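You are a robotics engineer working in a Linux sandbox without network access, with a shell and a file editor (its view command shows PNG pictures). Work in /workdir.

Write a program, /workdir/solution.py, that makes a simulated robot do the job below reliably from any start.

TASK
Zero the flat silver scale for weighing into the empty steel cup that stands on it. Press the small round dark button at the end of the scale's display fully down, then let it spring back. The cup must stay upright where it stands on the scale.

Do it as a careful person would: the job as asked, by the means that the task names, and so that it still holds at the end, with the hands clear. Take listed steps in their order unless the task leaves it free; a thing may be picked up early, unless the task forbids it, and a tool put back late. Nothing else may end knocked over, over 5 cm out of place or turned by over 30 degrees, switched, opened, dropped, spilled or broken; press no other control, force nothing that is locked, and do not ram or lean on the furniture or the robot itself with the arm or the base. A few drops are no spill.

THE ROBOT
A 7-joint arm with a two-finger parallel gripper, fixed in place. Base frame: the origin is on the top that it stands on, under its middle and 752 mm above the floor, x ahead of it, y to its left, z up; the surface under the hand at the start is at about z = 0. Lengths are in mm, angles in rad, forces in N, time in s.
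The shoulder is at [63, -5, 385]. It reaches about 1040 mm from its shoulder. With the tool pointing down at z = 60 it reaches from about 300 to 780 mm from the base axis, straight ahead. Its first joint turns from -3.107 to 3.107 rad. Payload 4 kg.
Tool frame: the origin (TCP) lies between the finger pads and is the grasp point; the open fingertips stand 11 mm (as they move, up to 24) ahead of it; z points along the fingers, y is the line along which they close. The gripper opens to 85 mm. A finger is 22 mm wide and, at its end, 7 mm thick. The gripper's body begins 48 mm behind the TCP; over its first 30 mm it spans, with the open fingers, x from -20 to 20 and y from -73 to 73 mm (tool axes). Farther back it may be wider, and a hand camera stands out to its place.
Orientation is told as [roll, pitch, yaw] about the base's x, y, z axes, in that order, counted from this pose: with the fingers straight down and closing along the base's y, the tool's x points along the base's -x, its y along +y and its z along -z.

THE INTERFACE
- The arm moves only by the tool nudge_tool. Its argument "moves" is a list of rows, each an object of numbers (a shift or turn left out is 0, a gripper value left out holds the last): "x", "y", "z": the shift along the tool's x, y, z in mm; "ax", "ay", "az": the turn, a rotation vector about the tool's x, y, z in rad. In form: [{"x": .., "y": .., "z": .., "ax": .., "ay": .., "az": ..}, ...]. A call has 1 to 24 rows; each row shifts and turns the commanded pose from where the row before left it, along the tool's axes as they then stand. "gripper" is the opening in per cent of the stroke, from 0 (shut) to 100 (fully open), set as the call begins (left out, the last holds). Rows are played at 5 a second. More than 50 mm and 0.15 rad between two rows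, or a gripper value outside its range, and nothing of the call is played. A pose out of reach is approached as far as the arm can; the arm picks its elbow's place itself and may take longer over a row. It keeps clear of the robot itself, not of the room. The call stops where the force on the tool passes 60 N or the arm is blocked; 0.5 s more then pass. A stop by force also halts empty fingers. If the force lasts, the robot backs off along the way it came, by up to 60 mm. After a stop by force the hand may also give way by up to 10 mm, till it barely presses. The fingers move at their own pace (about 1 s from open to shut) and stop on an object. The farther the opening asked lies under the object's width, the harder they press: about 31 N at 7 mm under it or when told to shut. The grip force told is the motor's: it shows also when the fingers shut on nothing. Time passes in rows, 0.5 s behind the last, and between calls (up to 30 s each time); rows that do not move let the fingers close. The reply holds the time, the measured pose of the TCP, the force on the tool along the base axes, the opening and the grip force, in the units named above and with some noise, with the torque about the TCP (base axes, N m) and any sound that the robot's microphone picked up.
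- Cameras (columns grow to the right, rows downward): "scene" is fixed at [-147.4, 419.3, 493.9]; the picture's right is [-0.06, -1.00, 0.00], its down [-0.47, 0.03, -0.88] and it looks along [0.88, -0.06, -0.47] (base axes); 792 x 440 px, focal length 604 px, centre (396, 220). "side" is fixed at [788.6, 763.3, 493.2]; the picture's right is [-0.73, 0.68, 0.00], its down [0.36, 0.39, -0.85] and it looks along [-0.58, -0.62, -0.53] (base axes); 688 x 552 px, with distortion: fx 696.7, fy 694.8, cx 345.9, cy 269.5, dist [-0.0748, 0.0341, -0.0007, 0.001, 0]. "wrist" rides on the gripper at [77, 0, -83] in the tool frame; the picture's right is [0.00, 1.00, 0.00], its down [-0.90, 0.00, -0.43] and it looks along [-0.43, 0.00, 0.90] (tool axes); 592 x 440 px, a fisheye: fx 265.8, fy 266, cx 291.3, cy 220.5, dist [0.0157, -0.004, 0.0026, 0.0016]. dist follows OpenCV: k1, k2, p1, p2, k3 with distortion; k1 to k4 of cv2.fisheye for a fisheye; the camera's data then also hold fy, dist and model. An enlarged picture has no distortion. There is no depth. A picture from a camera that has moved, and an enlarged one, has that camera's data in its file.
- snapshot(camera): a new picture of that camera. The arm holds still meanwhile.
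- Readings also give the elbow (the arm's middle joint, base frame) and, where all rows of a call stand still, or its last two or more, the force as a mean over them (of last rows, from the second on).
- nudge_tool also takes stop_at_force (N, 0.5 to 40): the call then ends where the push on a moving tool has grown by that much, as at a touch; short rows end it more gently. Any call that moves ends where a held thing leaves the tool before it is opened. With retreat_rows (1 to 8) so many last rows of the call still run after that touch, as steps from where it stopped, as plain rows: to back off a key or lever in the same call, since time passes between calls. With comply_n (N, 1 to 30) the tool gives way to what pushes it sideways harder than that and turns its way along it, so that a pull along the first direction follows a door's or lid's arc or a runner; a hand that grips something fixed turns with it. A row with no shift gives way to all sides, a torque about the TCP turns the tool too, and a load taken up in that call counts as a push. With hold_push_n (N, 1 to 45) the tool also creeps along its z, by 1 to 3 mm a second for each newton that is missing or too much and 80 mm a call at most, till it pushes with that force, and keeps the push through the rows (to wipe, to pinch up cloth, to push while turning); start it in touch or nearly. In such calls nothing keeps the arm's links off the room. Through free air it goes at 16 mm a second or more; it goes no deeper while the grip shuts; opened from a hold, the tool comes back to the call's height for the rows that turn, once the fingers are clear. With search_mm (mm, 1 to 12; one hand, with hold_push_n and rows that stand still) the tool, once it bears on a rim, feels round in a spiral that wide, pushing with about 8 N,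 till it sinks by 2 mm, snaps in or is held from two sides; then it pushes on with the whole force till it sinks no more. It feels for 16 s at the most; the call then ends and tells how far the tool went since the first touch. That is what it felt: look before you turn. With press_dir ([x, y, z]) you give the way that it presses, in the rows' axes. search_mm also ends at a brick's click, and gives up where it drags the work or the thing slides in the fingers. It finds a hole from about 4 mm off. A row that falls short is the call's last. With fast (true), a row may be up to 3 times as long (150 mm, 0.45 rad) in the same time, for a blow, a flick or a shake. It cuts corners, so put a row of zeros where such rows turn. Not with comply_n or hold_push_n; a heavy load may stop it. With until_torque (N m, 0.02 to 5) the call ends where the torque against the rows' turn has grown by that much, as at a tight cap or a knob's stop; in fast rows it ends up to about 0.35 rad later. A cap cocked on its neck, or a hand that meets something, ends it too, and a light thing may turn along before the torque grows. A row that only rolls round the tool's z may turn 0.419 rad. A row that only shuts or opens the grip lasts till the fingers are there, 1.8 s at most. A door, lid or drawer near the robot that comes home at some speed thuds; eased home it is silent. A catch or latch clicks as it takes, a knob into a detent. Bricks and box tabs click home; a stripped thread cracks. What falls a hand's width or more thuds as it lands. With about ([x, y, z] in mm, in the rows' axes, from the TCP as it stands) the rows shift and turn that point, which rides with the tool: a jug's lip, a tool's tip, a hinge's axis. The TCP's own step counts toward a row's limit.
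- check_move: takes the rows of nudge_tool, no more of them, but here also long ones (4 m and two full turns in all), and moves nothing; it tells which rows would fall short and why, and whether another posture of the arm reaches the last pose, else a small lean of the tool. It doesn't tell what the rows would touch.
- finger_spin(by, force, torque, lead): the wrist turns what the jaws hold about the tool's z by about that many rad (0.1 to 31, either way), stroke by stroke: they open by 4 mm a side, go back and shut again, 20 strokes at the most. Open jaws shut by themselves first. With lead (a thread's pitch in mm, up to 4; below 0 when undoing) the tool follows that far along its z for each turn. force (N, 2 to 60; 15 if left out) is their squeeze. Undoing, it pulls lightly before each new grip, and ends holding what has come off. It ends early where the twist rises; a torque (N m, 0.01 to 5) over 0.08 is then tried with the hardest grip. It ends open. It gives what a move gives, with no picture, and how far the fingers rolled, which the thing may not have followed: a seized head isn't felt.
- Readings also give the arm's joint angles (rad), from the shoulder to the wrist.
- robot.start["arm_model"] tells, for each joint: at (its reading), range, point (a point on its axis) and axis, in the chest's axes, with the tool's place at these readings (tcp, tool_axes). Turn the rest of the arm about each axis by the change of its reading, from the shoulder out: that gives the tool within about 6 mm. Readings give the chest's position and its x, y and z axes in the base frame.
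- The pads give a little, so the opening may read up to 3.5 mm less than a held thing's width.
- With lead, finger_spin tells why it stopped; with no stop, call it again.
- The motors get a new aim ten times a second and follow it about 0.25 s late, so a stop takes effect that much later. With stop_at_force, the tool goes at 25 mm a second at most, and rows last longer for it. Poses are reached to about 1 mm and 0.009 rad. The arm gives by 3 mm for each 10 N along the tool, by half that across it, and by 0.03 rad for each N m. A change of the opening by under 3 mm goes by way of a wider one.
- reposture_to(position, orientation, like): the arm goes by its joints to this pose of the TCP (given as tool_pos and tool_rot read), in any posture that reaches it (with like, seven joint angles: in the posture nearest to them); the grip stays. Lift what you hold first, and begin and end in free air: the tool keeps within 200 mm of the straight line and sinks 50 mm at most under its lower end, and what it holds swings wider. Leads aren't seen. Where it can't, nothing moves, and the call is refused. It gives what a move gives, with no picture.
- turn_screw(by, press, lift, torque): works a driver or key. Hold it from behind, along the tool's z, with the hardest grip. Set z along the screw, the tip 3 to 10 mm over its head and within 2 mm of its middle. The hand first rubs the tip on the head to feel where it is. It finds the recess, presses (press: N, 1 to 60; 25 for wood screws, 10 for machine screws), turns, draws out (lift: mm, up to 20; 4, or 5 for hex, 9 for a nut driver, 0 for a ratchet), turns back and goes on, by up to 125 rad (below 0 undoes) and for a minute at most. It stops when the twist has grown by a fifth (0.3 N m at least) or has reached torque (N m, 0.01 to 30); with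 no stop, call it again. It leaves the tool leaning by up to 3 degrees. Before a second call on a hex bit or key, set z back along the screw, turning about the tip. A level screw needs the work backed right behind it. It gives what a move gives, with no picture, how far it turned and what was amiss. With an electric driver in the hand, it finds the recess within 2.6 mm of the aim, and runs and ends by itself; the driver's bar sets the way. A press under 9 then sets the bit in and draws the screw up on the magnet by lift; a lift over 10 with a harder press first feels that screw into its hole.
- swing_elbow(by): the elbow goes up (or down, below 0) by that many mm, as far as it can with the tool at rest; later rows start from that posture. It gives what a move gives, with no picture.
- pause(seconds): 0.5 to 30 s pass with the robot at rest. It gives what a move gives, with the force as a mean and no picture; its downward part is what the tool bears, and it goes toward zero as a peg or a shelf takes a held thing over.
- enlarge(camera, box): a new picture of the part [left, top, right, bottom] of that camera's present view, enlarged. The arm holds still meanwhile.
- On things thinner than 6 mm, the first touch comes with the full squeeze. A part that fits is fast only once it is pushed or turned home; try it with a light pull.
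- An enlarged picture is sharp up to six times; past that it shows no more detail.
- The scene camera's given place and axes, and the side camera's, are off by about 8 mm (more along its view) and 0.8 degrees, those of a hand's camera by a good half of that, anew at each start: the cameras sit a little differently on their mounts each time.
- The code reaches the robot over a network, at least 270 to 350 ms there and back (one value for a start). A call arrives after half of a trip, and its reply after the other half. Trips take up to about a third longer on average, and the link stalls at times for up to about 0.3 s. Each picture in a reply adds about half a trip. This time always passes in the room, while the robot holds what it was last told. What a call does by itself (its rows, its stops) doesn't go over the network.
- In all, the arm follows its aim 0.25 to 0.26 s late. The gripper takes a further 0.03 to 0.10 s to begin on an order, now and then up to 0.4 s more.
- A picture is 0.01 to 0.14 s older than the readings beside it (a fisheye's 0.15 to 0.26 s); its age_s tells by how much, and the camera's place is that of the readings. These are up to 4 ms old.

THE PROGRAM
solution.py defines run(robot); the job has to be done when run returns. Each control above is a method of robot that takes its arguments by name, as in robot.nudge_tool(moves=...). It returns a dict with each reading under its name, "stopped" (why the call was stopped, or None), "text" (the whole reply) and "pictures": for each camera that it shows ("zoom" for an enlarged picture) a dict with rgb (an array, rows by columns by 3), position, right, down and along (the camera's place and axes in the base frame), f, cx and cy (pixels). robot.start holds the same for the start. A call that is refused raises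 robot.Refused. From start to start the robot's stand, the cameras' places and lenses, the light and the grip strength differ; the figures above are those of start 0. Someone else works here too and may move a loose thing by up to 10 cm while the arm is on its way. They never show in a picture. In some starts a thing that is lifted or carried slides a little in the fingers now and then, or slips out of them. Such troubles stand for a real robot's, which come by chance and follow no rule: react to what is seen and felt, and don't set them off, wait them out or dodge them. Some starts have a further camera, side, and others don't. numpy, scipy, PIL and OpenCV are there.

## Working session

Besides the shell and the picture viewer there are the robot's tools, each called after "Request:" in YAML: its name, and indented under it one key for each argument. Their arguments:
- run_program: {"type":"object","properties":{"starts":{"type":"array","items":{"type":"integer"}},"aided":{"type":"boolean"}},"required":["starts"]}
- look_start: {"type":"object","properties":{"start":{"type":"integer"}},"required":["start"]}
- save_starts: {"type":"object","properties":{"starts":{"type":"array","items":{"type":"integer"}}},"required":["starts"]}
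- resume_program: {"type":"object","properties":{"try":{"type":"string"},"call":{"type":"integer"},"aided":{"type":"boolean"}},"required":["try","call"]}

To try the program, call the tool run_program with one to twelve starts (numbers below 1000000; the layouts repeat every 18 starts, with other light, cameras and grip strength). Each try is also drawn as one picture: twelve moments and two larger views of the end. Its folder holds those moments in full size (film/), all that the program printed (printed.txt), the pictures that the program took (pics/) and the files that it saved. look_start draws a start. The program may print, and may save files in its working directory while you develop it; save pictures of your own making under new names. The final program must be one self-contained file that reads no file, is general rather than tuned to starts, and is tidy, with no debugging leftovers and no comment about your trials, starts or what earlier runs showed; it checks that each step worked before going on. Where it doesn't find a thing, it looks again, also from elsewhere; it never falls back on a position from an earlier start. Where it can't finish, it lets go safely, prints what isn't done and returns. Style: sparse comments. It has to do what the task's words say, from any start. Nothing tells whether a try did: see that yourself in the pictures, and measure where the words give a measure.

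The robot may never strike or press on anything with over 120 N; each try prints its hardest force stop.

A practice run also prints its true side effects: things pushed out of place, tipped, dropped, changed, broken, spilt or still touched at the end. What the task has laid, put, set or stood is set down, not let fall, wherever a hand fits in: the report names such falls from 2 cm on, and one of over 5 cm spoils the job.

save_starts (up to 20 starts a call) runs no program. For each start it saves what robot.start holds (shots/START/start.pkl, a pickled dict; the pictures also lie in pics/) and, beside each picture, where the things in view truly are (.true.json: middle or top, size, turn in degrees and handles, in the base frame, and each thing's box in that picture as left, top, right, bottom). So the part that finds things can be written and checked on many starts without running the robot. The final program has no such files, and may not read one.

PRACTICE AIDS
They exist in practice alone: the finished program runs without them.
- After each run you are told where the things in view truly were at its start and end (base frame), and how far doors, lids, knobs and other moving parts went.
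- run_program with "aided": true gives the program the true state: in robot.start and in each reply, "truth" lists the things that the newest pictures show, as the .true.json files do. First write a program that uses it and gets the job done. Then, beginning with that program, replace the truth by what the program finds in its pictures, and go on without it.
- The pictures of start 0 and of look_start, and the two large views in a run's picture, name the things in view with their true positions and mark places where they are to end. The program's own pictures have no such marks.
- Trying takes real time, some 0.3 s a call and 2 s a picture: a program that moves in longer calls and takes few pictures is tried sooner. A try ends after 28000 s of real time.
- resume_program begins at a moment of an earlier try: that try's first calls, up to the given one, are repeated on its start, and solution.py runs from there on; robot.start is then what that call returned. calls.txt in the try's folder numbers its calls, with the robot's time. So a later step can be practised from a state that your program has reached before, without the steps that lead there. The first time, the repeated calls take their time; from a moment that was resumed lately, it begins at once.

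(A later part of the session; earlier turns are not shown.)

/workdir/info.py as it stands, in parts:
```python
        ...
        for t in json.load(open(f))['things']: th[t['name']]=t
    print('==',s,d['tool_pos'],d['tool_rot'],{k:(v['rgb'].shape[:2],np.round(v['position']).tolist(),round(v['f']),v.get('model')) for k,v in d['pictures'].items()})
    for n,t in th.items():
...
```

View /workdir/v/s0.png

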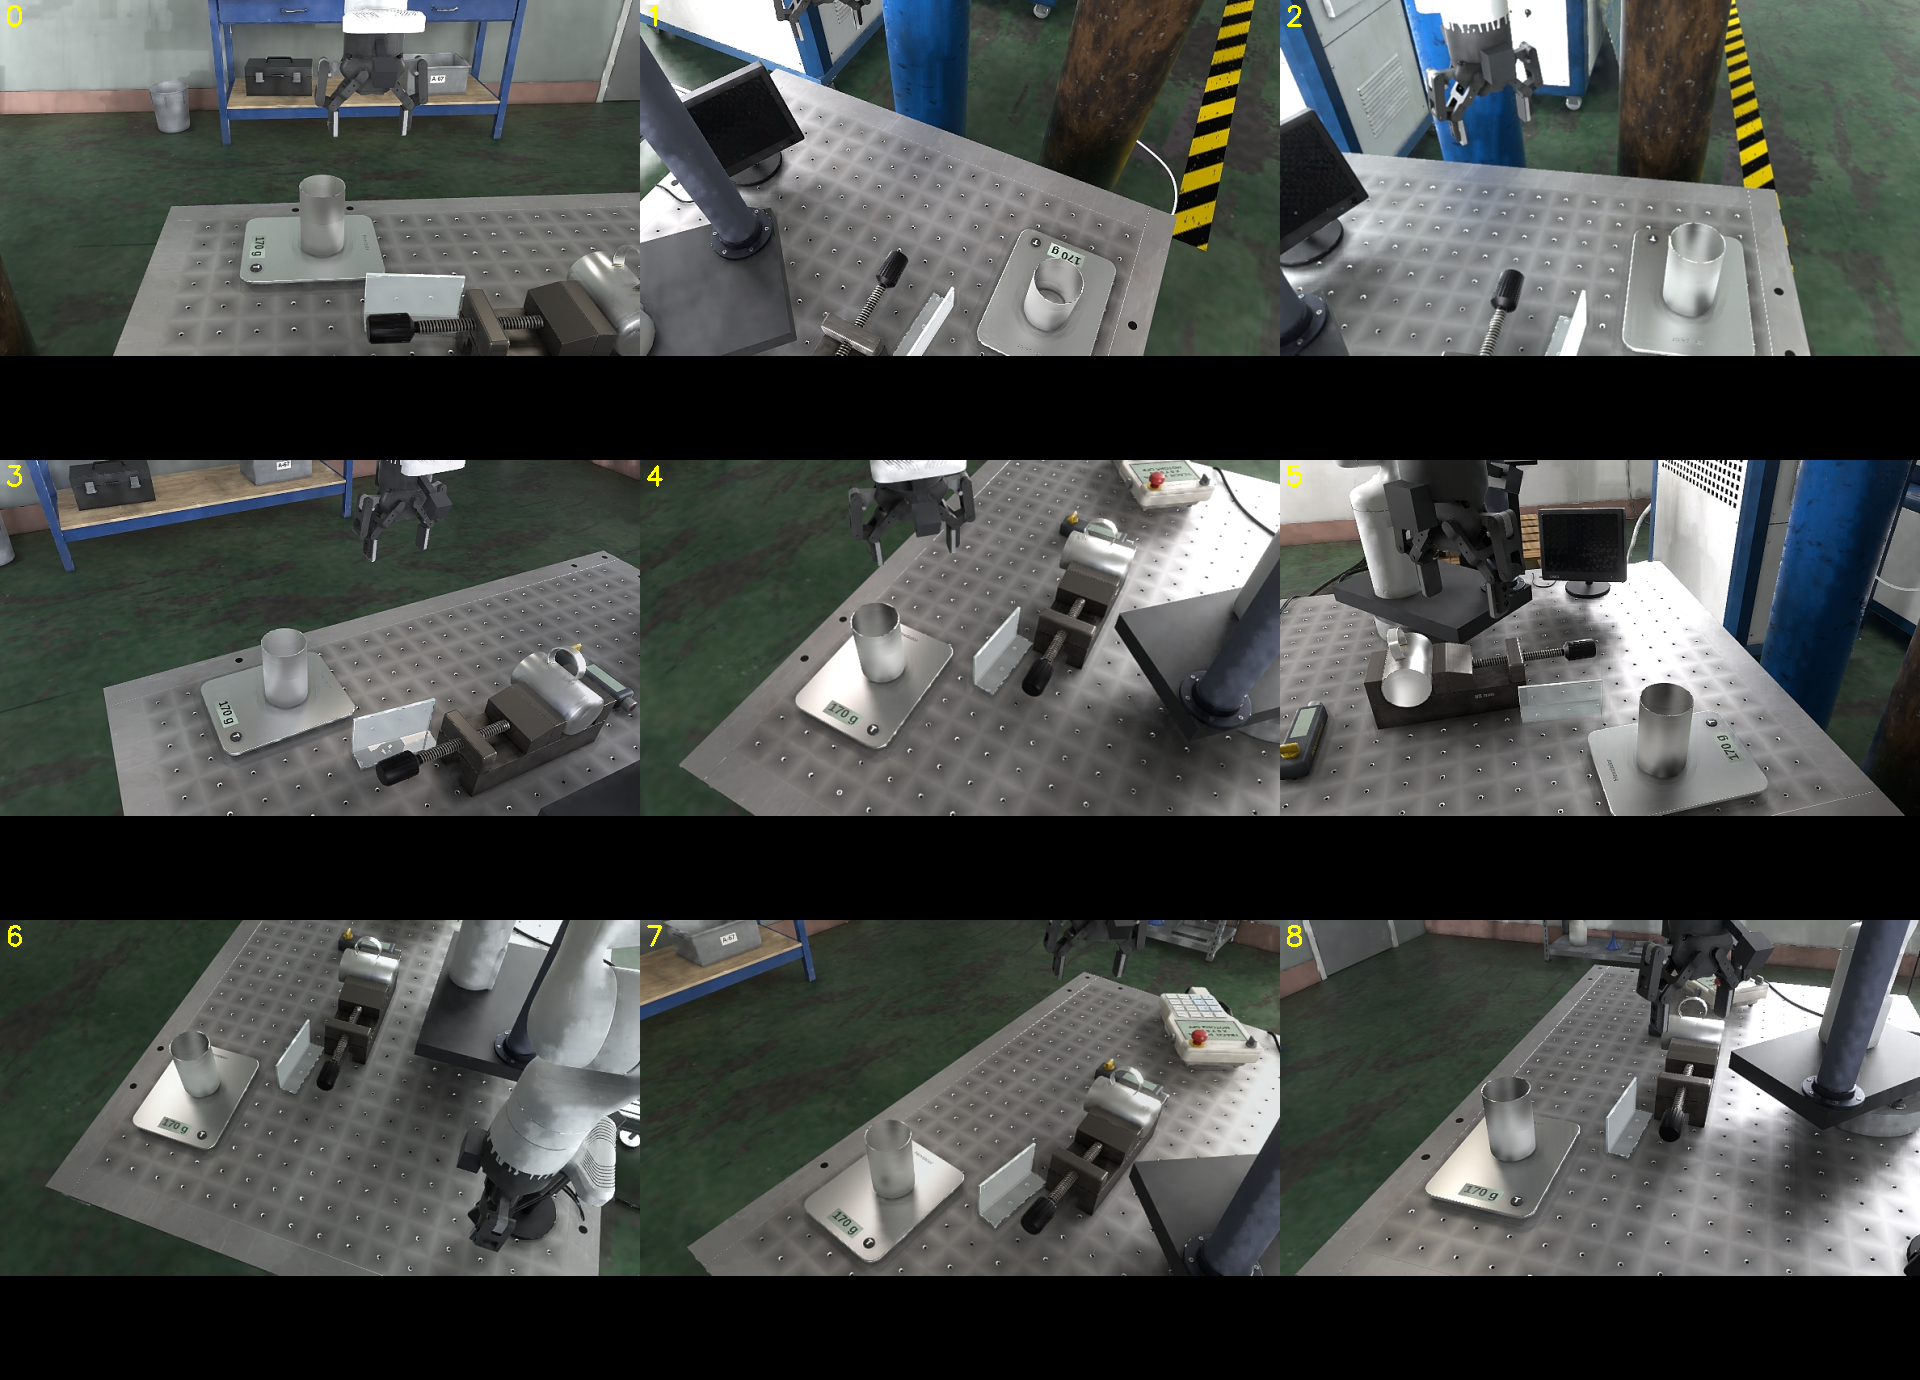

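View /workdir/v/s1.png

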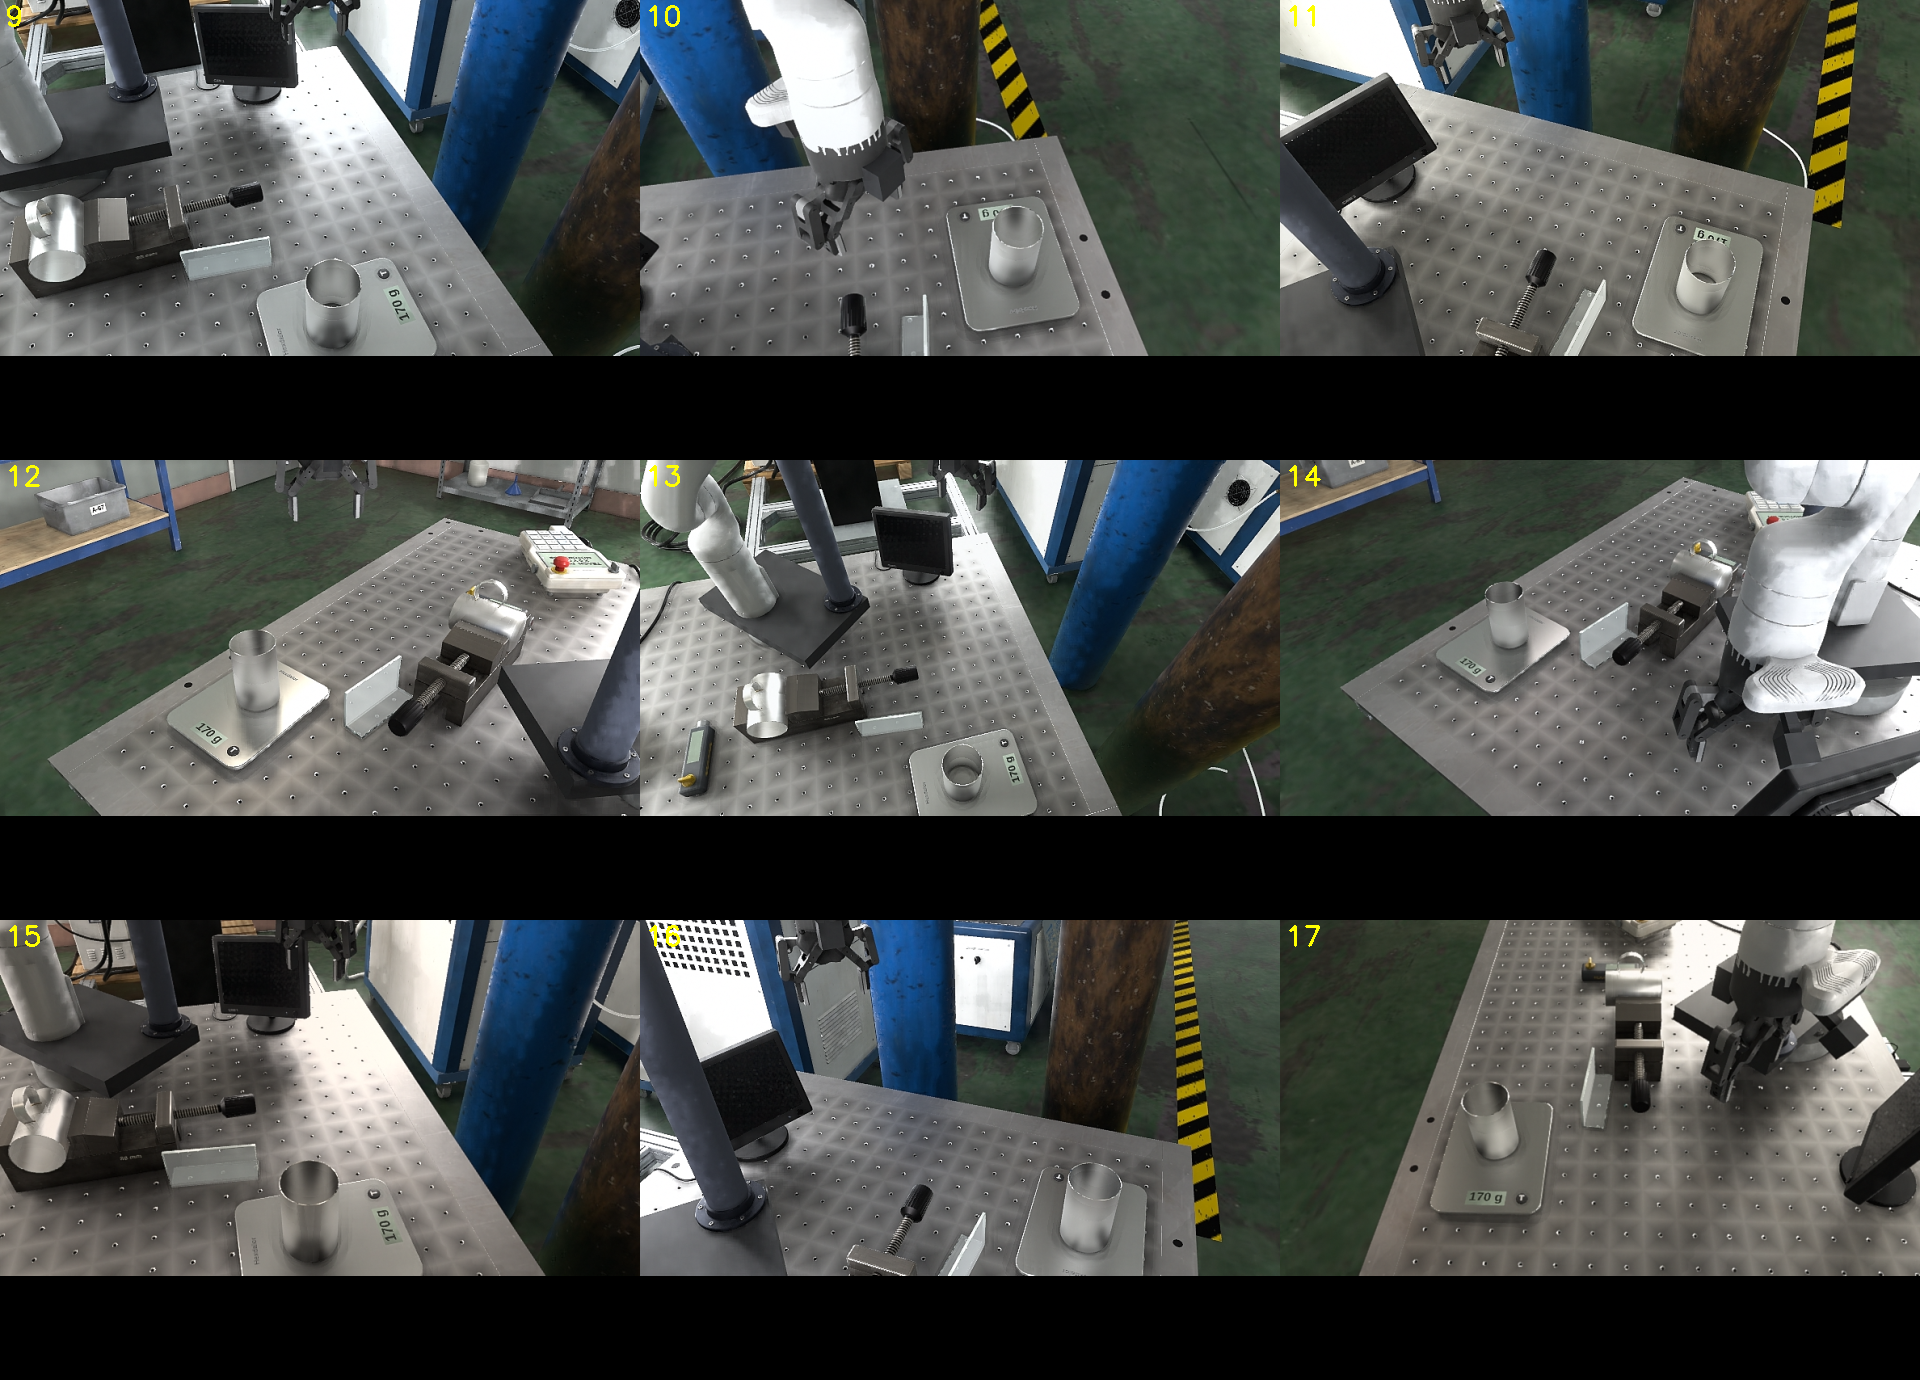

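View /workdir/v/w0.png

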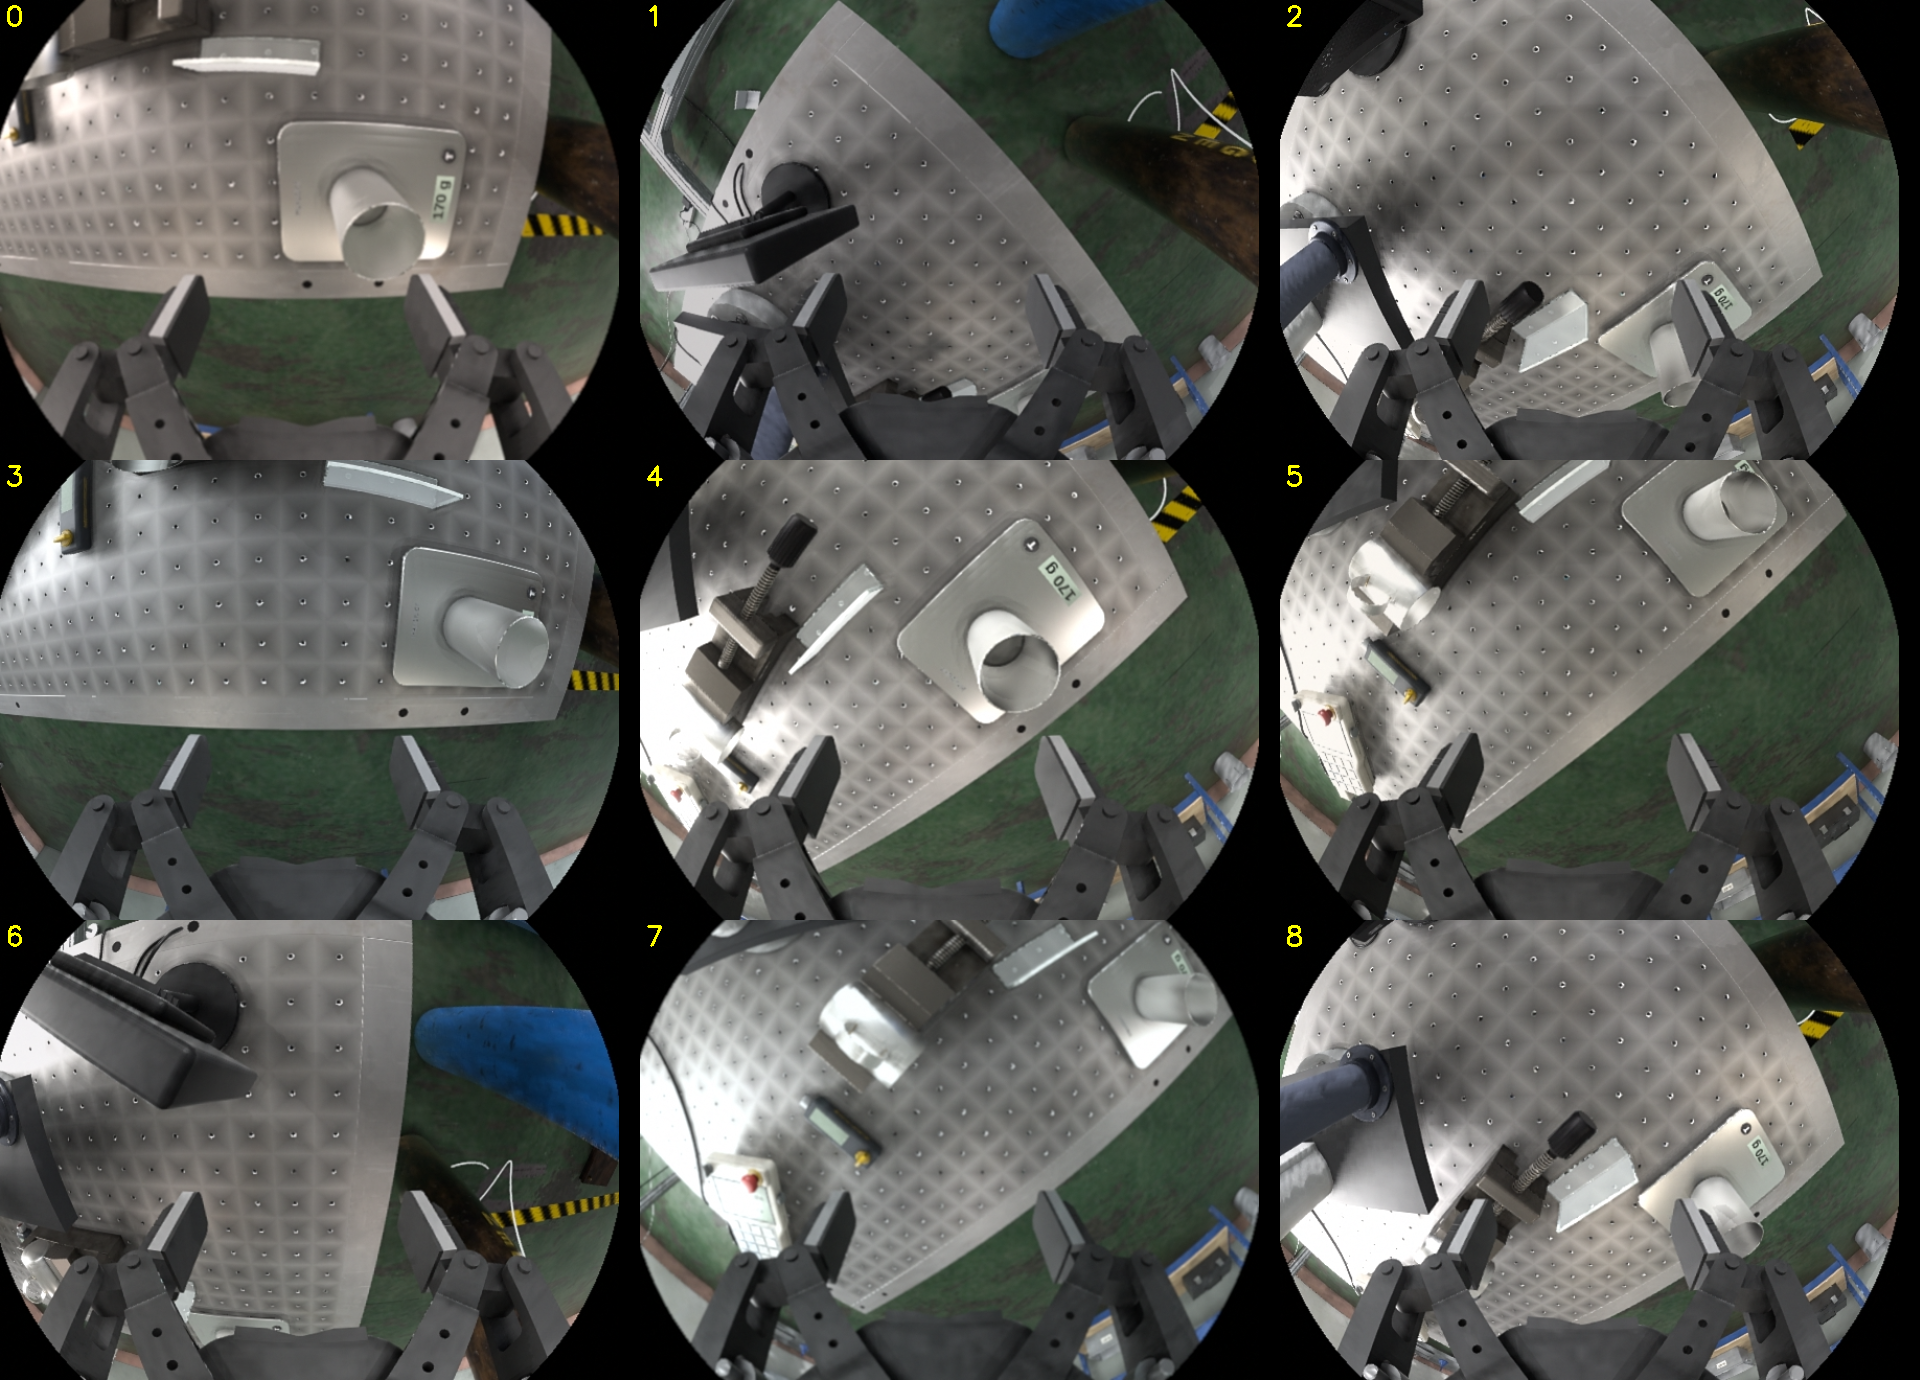

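View /workdir/v/w1.png

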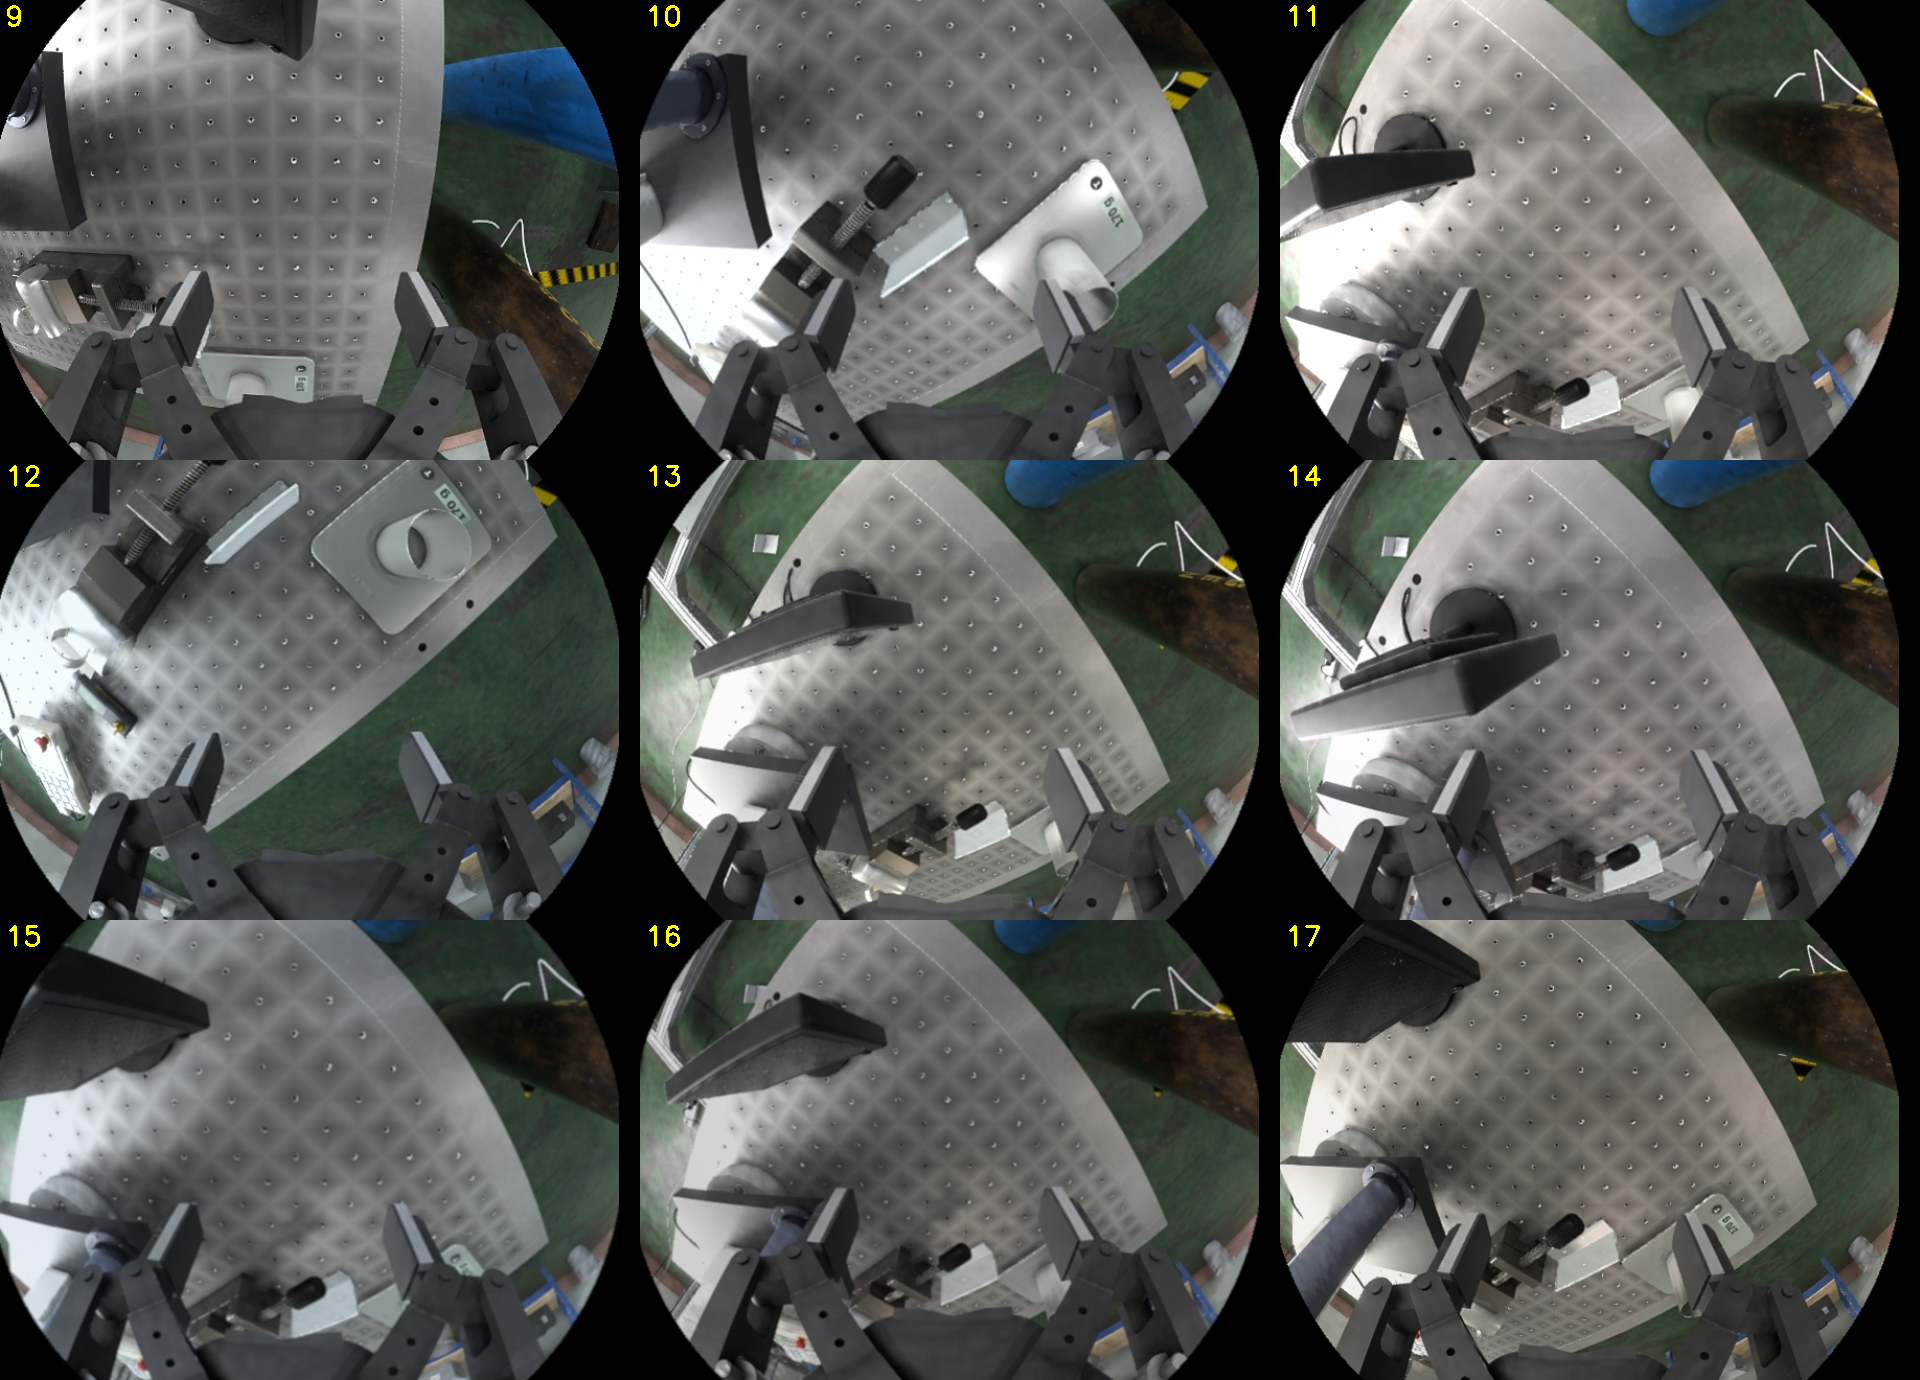

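```bash
cd /workdir; cat > geo.py <<'E'
import numpy as np, cv2, pickle, json, glob
def project(cam, P):
    d = np.asarray(P, float) - np.asarray(cam['position'], float)
    x, y, z = d @ np.asarray(cam['right']), d @ np.asarray(cam['down']), d @ np.asarray(cam['along'])
    k = cam.get('dist')
    if cam.get('model') == 'fisheye':
        r = np.maximum(np.hypot(x, y), 1e-9); t = np.arctan2(r, z); t2 = t*t
        s = t*(1+t2*(k[0]+t2*(k[1]+t2*(k[2]+t2*k[3]))))/r
        a, b = x*s, y*s
    else:
        z=np.maximum(z,1e-6)
        a, b = x/z, y/z
        if k is not None:
            r2=a*a+b*b; s=1+r2*(k[0]+r2*(k[1]+r2*k[4]))
            a,b=a*s+2*k[2]*a*b+k[3]*(r2+2*a*a), b*s+k[2]*(r2+2*b*b)+2*k[3]*a*b
    return np.stack([cam['cx']+cam['f']*a, cam['cy']+cam.get('fy',cam['f'])*b],-1)
def truth(s):
    th={}
    for f in glob.glob(f'shots/{s}/pics/*.true.json'):
        for t in json.load(open(f))['things']: th[t['name']]=t
    return th
def load(s): return pickle.load(open(f'shots/{s}/start.pkl','rb'))
E
cat > t1.py <<'E'
from geo import *
rows=[]
for s in range(18):
    d=load(s); th=truth(s)
    p=d['tool_pos']; print(s,p,d['joint angles'],round(np.arctan2(p[1],p[0]-60),3),d['elbow'])
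    b=np.array(th['bench scale tare button']['centre']); c=np.array(th['plain steel cup']['centre'])
    a=np.arctan2(*(c-b)[[1,0]])-np.arctan2(104,-55)
    ex=np.array([np.cos(a),np.sin(a),0]); ey=np.array([-np.sin(a),np.cos(a),0])
    u,v=np.meshgrid(np.arange(-170,60,0.75),np.arange(100,-60,-0.75))
    P=b+u[...,None]*ex+v[...,None]*ey
    for cam in ('scene','side'):
        c=d['pictures'][cam]; uv=project(c,P).astype(np.float32)
        im=cv2.remap(np.ascontiguousarray(c['rgb'][:,:,::-1]),uv[...,0],uv[...,1],cv2.INTER_CUBIC)
        cv2.putText(im,f'{s}{cam}',(3,15),0,0.5,(0,255,255),1); rows.append(im)
cv2.imwrite('v/rect.png',np.vstack([np.hstack(rows[i:i+6]) for i in range(0,36,6)]))
E
python3 t1.py
```

```text
0 [458.6, 320.4, 236.8] [0.515, 0.66, -0.264, 1.518, 0.192, 0.988, 2.311] 0.677 [285.9, 119.8, 718.6]
1 [-310.6, 379.2, 245.5] [1.984, 0.766, -0.651, 1.422, 0.487, 1.115, 0.428] 2.345 [-47.3, 264.4, 689.7]
2 [-108.0, 477.6, 228.9] [1.808, 0.649, -0.159, 1.55, 0.119, 0.951, 1.138] 1.909 [7.4, 249.3, 723.4]
3 [512.6, 180.4, 234.8] [0.009, 0.682, -0.599, 1.604, 0.438, 0.993, 2.396] 0.379 [320.9, -4.7, 713.4]
4 [170.4, 515.9, 253.2] [1.265, 0.661, -0.159, 1.436, 0.112, 1.052, 1.696] 1.36 [145.3, 242.2, 719.4]
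5 [306.9, 448.5, 304.0] [1.0, 0.567, -0.108, 1.422, 0.063, 1.155, 2.025] 1.068 [188.1, 188.3, 742.9]
6 [-25.6, 542.8, 220.6] [1.745, 0.737, 0.037, 1.393, -0.03, 1.014, 1.44] 1.727 [18.1, 278.2, 695.8]
7 [334.2, 259.3, 311.1] [0.62, 0.279, -0.171, 1.864, 0.056, 1.002, 2.33] 0.757 [154.9, 64.0, 792.1]
8 [-8.9, 419.1, 263.0] [1.606, 0.443, -0.175, 1.796, 0.094, 0.909, 1.321] 1.734 [59.7, 180.5, 763.2]
9 [87.4, 492.6, 240.8] [1.4, 0.609, -0.176, 1.587, 0.124, 0.956, 1.525] 1.515 [103.0, 235.6, 731.5]
10 [68.3, 423.2, 242.7] [1.417, 0.475, -0.185, 1.829, 0.112, 0.848, 1.485] 1.551 [94.0, 186.8, 759.8]
11 [-276.6, 422.7, 222.0] [2.269, 0.716, 0.047, 1.429, -0.037, 0.997, 0.929] 2.243 [-115.1, 213.2, 701.6]
12 [291.2, 458.8, 286.6] [1.019, 0.592, -0.136, 1.443, 0.084, 1.112, 1.972] 1.104 [187.8, 192.8, 734.7]
13 [-285.7, 360.7, 307.6] [1.841, 0.695, -0.878, 1.445, 0.545, 1.255, 0.368] 2.335 [-4.6, 258.4, 711.0]
14 [-305.0, 344.3, 230.2] [1.962, 0.754, -0.723, 1.553, 0.552, 1.045, 0.309] 2.385 [-39.4, 266.4, 694.8]
15 [-212.2, 397.0, 210.3] [1.827, 0.696, -0.548, 1.655, 0.435, 0.915, 0.6] 2.172 [-3.5, 259.1, 711.9]
16 [-243.1, 390.5, 295.0] [1.799, 0.648, -0.728, 1.489, 0.45, 1.176, 0.539] 2.231 [8.0, 246.2, 725.7]
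17 [-152.6, 433.8, 276.3] [1.705, 0.592, -0.508, 1.566, 0.314, 1.066, 0.848] 2.026 [36.6, 231.1, 734.0]
```

View /workdir/v/rect.png

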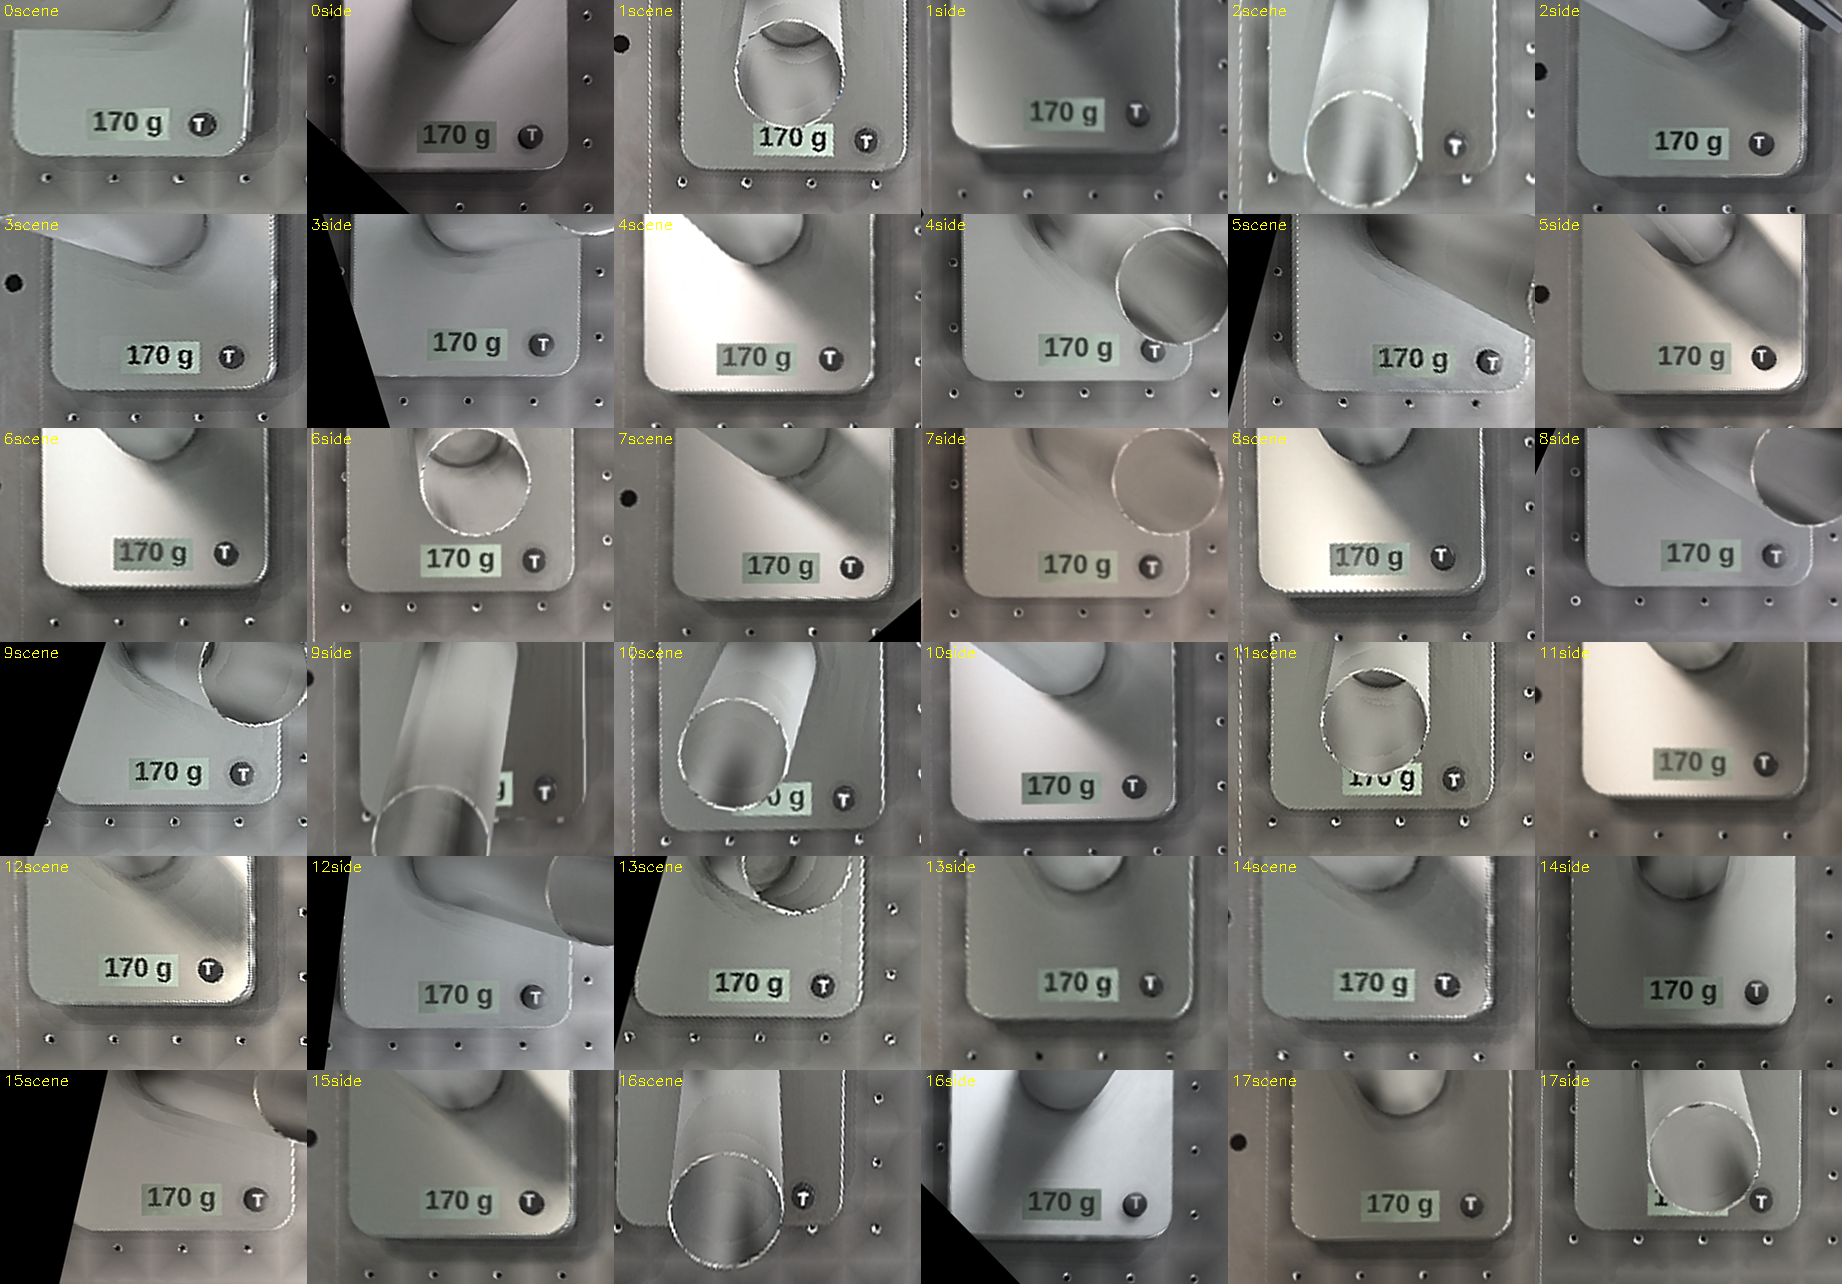

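```bash
cd /workdir; cat > solution.py <<'E'
import pickle
import numpy as np
from scipy.spatial.transform import Rotation as Rot

DOWN = np.diag([-1.0, 1.0, -1.0])

def project(cam, P):
    d = np.asarray(P, float) - np.asarray(cam['position'], float)
    x, y, z = d @ np.asarray(cam['right']), d @ np.asarray(cam['down']), d @ np.asarray(cam['along'])
    k = cam.get('dist')
    r = np.maximum(np.hypot(x, y), 1e-9); t = np.arctan2(r, z); t2 = t*t
    s = t*(1+t2*(k[0]+t2*(k[1]+t2*(k[2]+t2*k[3]))))/r
    return np.stack([cam['cx']+cam['f']*x*s, cam['cy']+cam.get('fy',cam['f'])*y*s],-1)

class Arm:
    def __init__(s, robot):
        s.robot = robot; s.now = robot.start; s.log = [robot.start]
    @property
    def pos(s): return np.array(s.now['tool_pos'], float)
    @property
    def rot(s): return Rot.from_euler('xyz', s.now['tool_rot']).as_matrix() @ DOWN
    def call(s, name, **kw):
        r = getattr(s.robot, name)(**kw)
        s.log.append(r)
        if 'tool_pos' in r: s.now = r
        print(name, r.get('t'), r.get('tool_pos'), r.get('tool_rot'), r.get('contact_force'), r.get('torque'), r.get('width'), r.get('stopped'), list(r.get('pictures', {})), r.get('joint angles'))
        return r
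    def follow(s, path, **kw):
        p, R = s.pos, s.rot
        rows = []
        for q, yaw in path:
            Q = Rot.from_euler('z', yaw).as_matrix() @ DOWN
            d = R.T @ (q - p); w = Rot.from_matrix(R.T @ Q).as_rotvec()
            rows.append(dict(zip(('x','y','z','ax','ay','az'), map(float, (*d, *w)))))
            p, R = q, Q
        for i in range(0, len(rows), 24):
            r = s.call('nudge_tool', moves=rows[i:i+24], **kw)
        return r
    def go(s, q, yaw, step=40, **kw):
        p = s.pos; y0 = s.now['tool_rot'][2]; q = np.array(q, float)
        n = int(max(np.linalg.norm(q-p)/step, abs(yaw-y0)/0.12))+1
        return s.follow([(p+(q-p)*k/n, y0+(yaw-y0)*k/n) for k in range(1, n+1)], **kw)

def run(robot):
    a = Arm(robot)
    th = {t['name']: t for t in robot.start['truth']}
    b = np.array(th['bench scale tare button']['handles'][0]); c = np.array(th['plain steel cup']['centre'])
    yaw = np.arctan2(*(c-b)[[1,0]])
    r = a.go([*a.pos[:2], 320], 0); print(r['text'])
    a.go([*b[:2], 300], yaw)
    def look(zoom=True):
        r = a.call('snapshot', camera='wrist')
        cam = r['pictures']['wrist']
        u, v = project(cam, b)
        r = a.call('enlarge', camera='wrist', box=[int(u-100), int(v-70), int(u+60), int(v+70)])
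        print(r['text']); print({k: (x.shape if k == 'rgb' else x) for k, x in r['pictures']['zoom'].items()})
    look()
    a.go([*b[:2], 200], yaw); look()
    a.go([*b[:2], 200], yaw+0.6); look()
    a.go([*b[:2], 200], yaw-0.6); look()
    a.go([*b[:2], 200], yaw, gripper=0); look()
    a.go([*b[:2], 100], yaw); look()
    a.go([*b[:2], 60], yaw); look()
    r = a.call('nudge_tool', moves=[{'z': 1.0}]*24, stop_at_force=1.5); print(r['text'])
    r = a.call('pause', seconds=0.5); print(r['text'])
    r = a.call('nudge_tool', moves=[{'z': -2.0}, {}, {}, {}]); print(r['text'])
    for i in range(22):
        r = a.call('nudge_tool', moves=[{'z': 0.5}, {}, {}, {}])
        print('   ', [t.get('now') for t in r.get('truth', []) if 'tare' in t['name']], r['text'].split('\n')[-1])
        if abs(r['contact_force'][2]) > 14: break
    look()
    r = a.go([*b[:2], 60], yaw); print(r['text']); look()
    a.go([*b[:2], 200], yaw); look()
    a.call('pause', seconds=2); look()
    pickle.dump(a.log, open('log.pkl', 'wb'))
E
```

```text
(no output)
```

Request:
run_program:
  starts: [0]
  aided: true

```text
start 0: the program ran to its end; ended at 75 s after 58 calls; force stops 0; side effects: none; picture: runs/002_start0/film.png
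truly, at the start (base frame, mm): bench scale tare button middle [435.0, 486.0, 19.0], slid to -0.0 (shut 0.0, open 2.0); plain steel cup middle [490.0, 382.0, 73.0], turned 90.0 degrees; bench scale middle [490.0, 400.0, 9.0], turned -180.0 degrees; clear spatter guard middle [328.0, 269.0, 35.0], turned 84.0 degrees; vise screw middle [255.0, 283.0, 69.0], turned to 0.0 degrees (shut 0.0, open 360.0); vise jaw middle [255.0, 105.0, 70.0], slid to 0.0 (shut -70.0, open 36.0); machine vise middle [255.0, 99.0, 46.0], turned 90.0 degrees; steel mug middle [264.0, 39.0, 104.0], turned -90.0 degrees
truly, at the end (base frame, mm): bench scale tare button middle [435.0, 486.0, 19.0], slid to -0.0 (shut 0.0, open 2.0); plain steel cup middle [490.0, 382.0, 73.0], turned 90.0 degrees; bench scale middle [490.0, 400.0, 9.0], turned 180.0 degrees; clear spatter guard middle [328.0, 269.0, 35.0], turned 84.0 degrees; vise screw middle [255.0, 283.0, 69.0], turned to 0.0 degrees (shut 0.0, open 360.0); vise jaw middle [255.0, 105.0, 70.0], slid to 0.0 (shut -70.0, open 36.0)
truly, parts that move: bench scale tare button slides from 0 (shut) to 2 (open) mm: -0 at the start, -0 to 2 on the way, -0 at the end; vise screw turns from 0 (shut) to 360 (open) degrees: 0 at the start, 0 to 0 on the way, 0 at the end; vise jaw slides from -70 (shut) to 36 (open) mm: 0 at the start, 0 to 0 on the way, 0 at the end
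ist'] None
enlarge None None None None None None None ['zoom'] None
3.33 times; it has an f, cx and cy of its own
{'position': array([399.1, 553.7, 125.2]), 'right': array([0.8848, 0.4661, 0.0014]), 'down': array([ 0.4199, -0.7985,  0.4313]), 'along': array([ 0.2021, -0.381 , -0.9022]), 'f': 884.0, 'cx': 375.6, 'cy': 107.9, 'age_s': 0.23, 'rgb': (592, 592, 3)}
nudge_tool 67.3 [434.4, 485.1, 52.7] [0.0, -0.004, -1.084] [-0.4, -1.2, -0.1] [0.03, 0.0, 0.0] 0.0 None [] [0.899, 1.115, -0.03, 1.18, 0.04, 0.848, 1.119]
t: 67.3
tool_pos: [434.4, 485.1, 52.7]
tool_rot: [0.0, -0.004, -1.084]
contact_force: [-0.4, -1.2, -0.1]
torque: [0.03, 0.0, 0.0]
width: 0.0
finger_force: 24.9
joint angles: [0.899, 1.115, -0.03, 1.18, 0.04, 0.848, 1.119]
elbow: [300.9, 289.7, 568.2]
joints allow a turn about the tool's z of: [4.712, -2.443]
chest position: [-0.0, 0.1, 384.8]
chest axes: [[1.0, 0.0, 0.0], [0.0, 1.0, 0.0], [0.0, 0.0, 1.0]]
snapshot None None None None None None None ['wrist'] None
enlarge None None None None None None None ['zoom'] None
3.38 times; it has an f, cx and cy of its own
{'position': array([398.7, 553.5, 135.4]), 'right': array([8.850e-01, 4.655e-01, 2.000e-04]), 'down': array([ 0.4196, -0.7979,  0.4327]), 'along': array([ 0.2016, -0.3828, -0.9016]), 'f': 898.1, 'cx': 367.8, 'cy': 152.5, 'age_s': 0.222, 'rgb': (592, 592, 3)}
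nudge_tool 69.8 [436.4, 484.9, 200.4] [-0.002, 0.009, -1.086] [-0.7, 0.2, -0.5] [0.02, -0.02, -0.01] 0.0 None [] [0.874, 0.904, -0.065, 1.115, 0.045, 1.121, 1.122]
snapshot None None None None None None None ['wrist'] None
enlarge None None None None None None None ['zoom'] None
3.35 times; it has an f, cx and cy of its own
{'position': array([401.4, 552.6, 283.8]), 'right': array([ 0.8849,  0.4656, -0.0023]), 'down': array([ 0.423 , -0.8019,  0.4219]), 'along': array([ 0.1947, -0.3743, -0.9066]), 'f': 891.0, 'cx': 379.4, 'cy': 457.9, 'age_s': 0.246, 'rgb': (592, 592, 3)}
pause 73.5 [436.2, 485.3, 199.9] [-0.004, 0.009, -1.084] [-0.1, 0.6, 0.0] [-0.05, -0.01, 0.01] 0.0 None [] [0.876, 0.906, -0.063, 1.114, 0.045, 1.122, 1.122]
snapshot None None None None None None None ['wrist'] None
enlarge None None None None None None None ['zoom'] None
3.35 times; it has an f, cx and cy of its own
{'position': array([401.4, 552.6, 283.8]), 'right': array([ 0.8849,  0.4656, -0.0022]), 'down': array([ 0.423 , -0.8019,  0.4219]), 'along': array([ 0.1947, -0.3743, -0.9066]), 'f': 891.0, 'cx': 379.4, 'cy': 457.9, 'age_s': 0.226, 'rgb': (592, 592, 3)}
```

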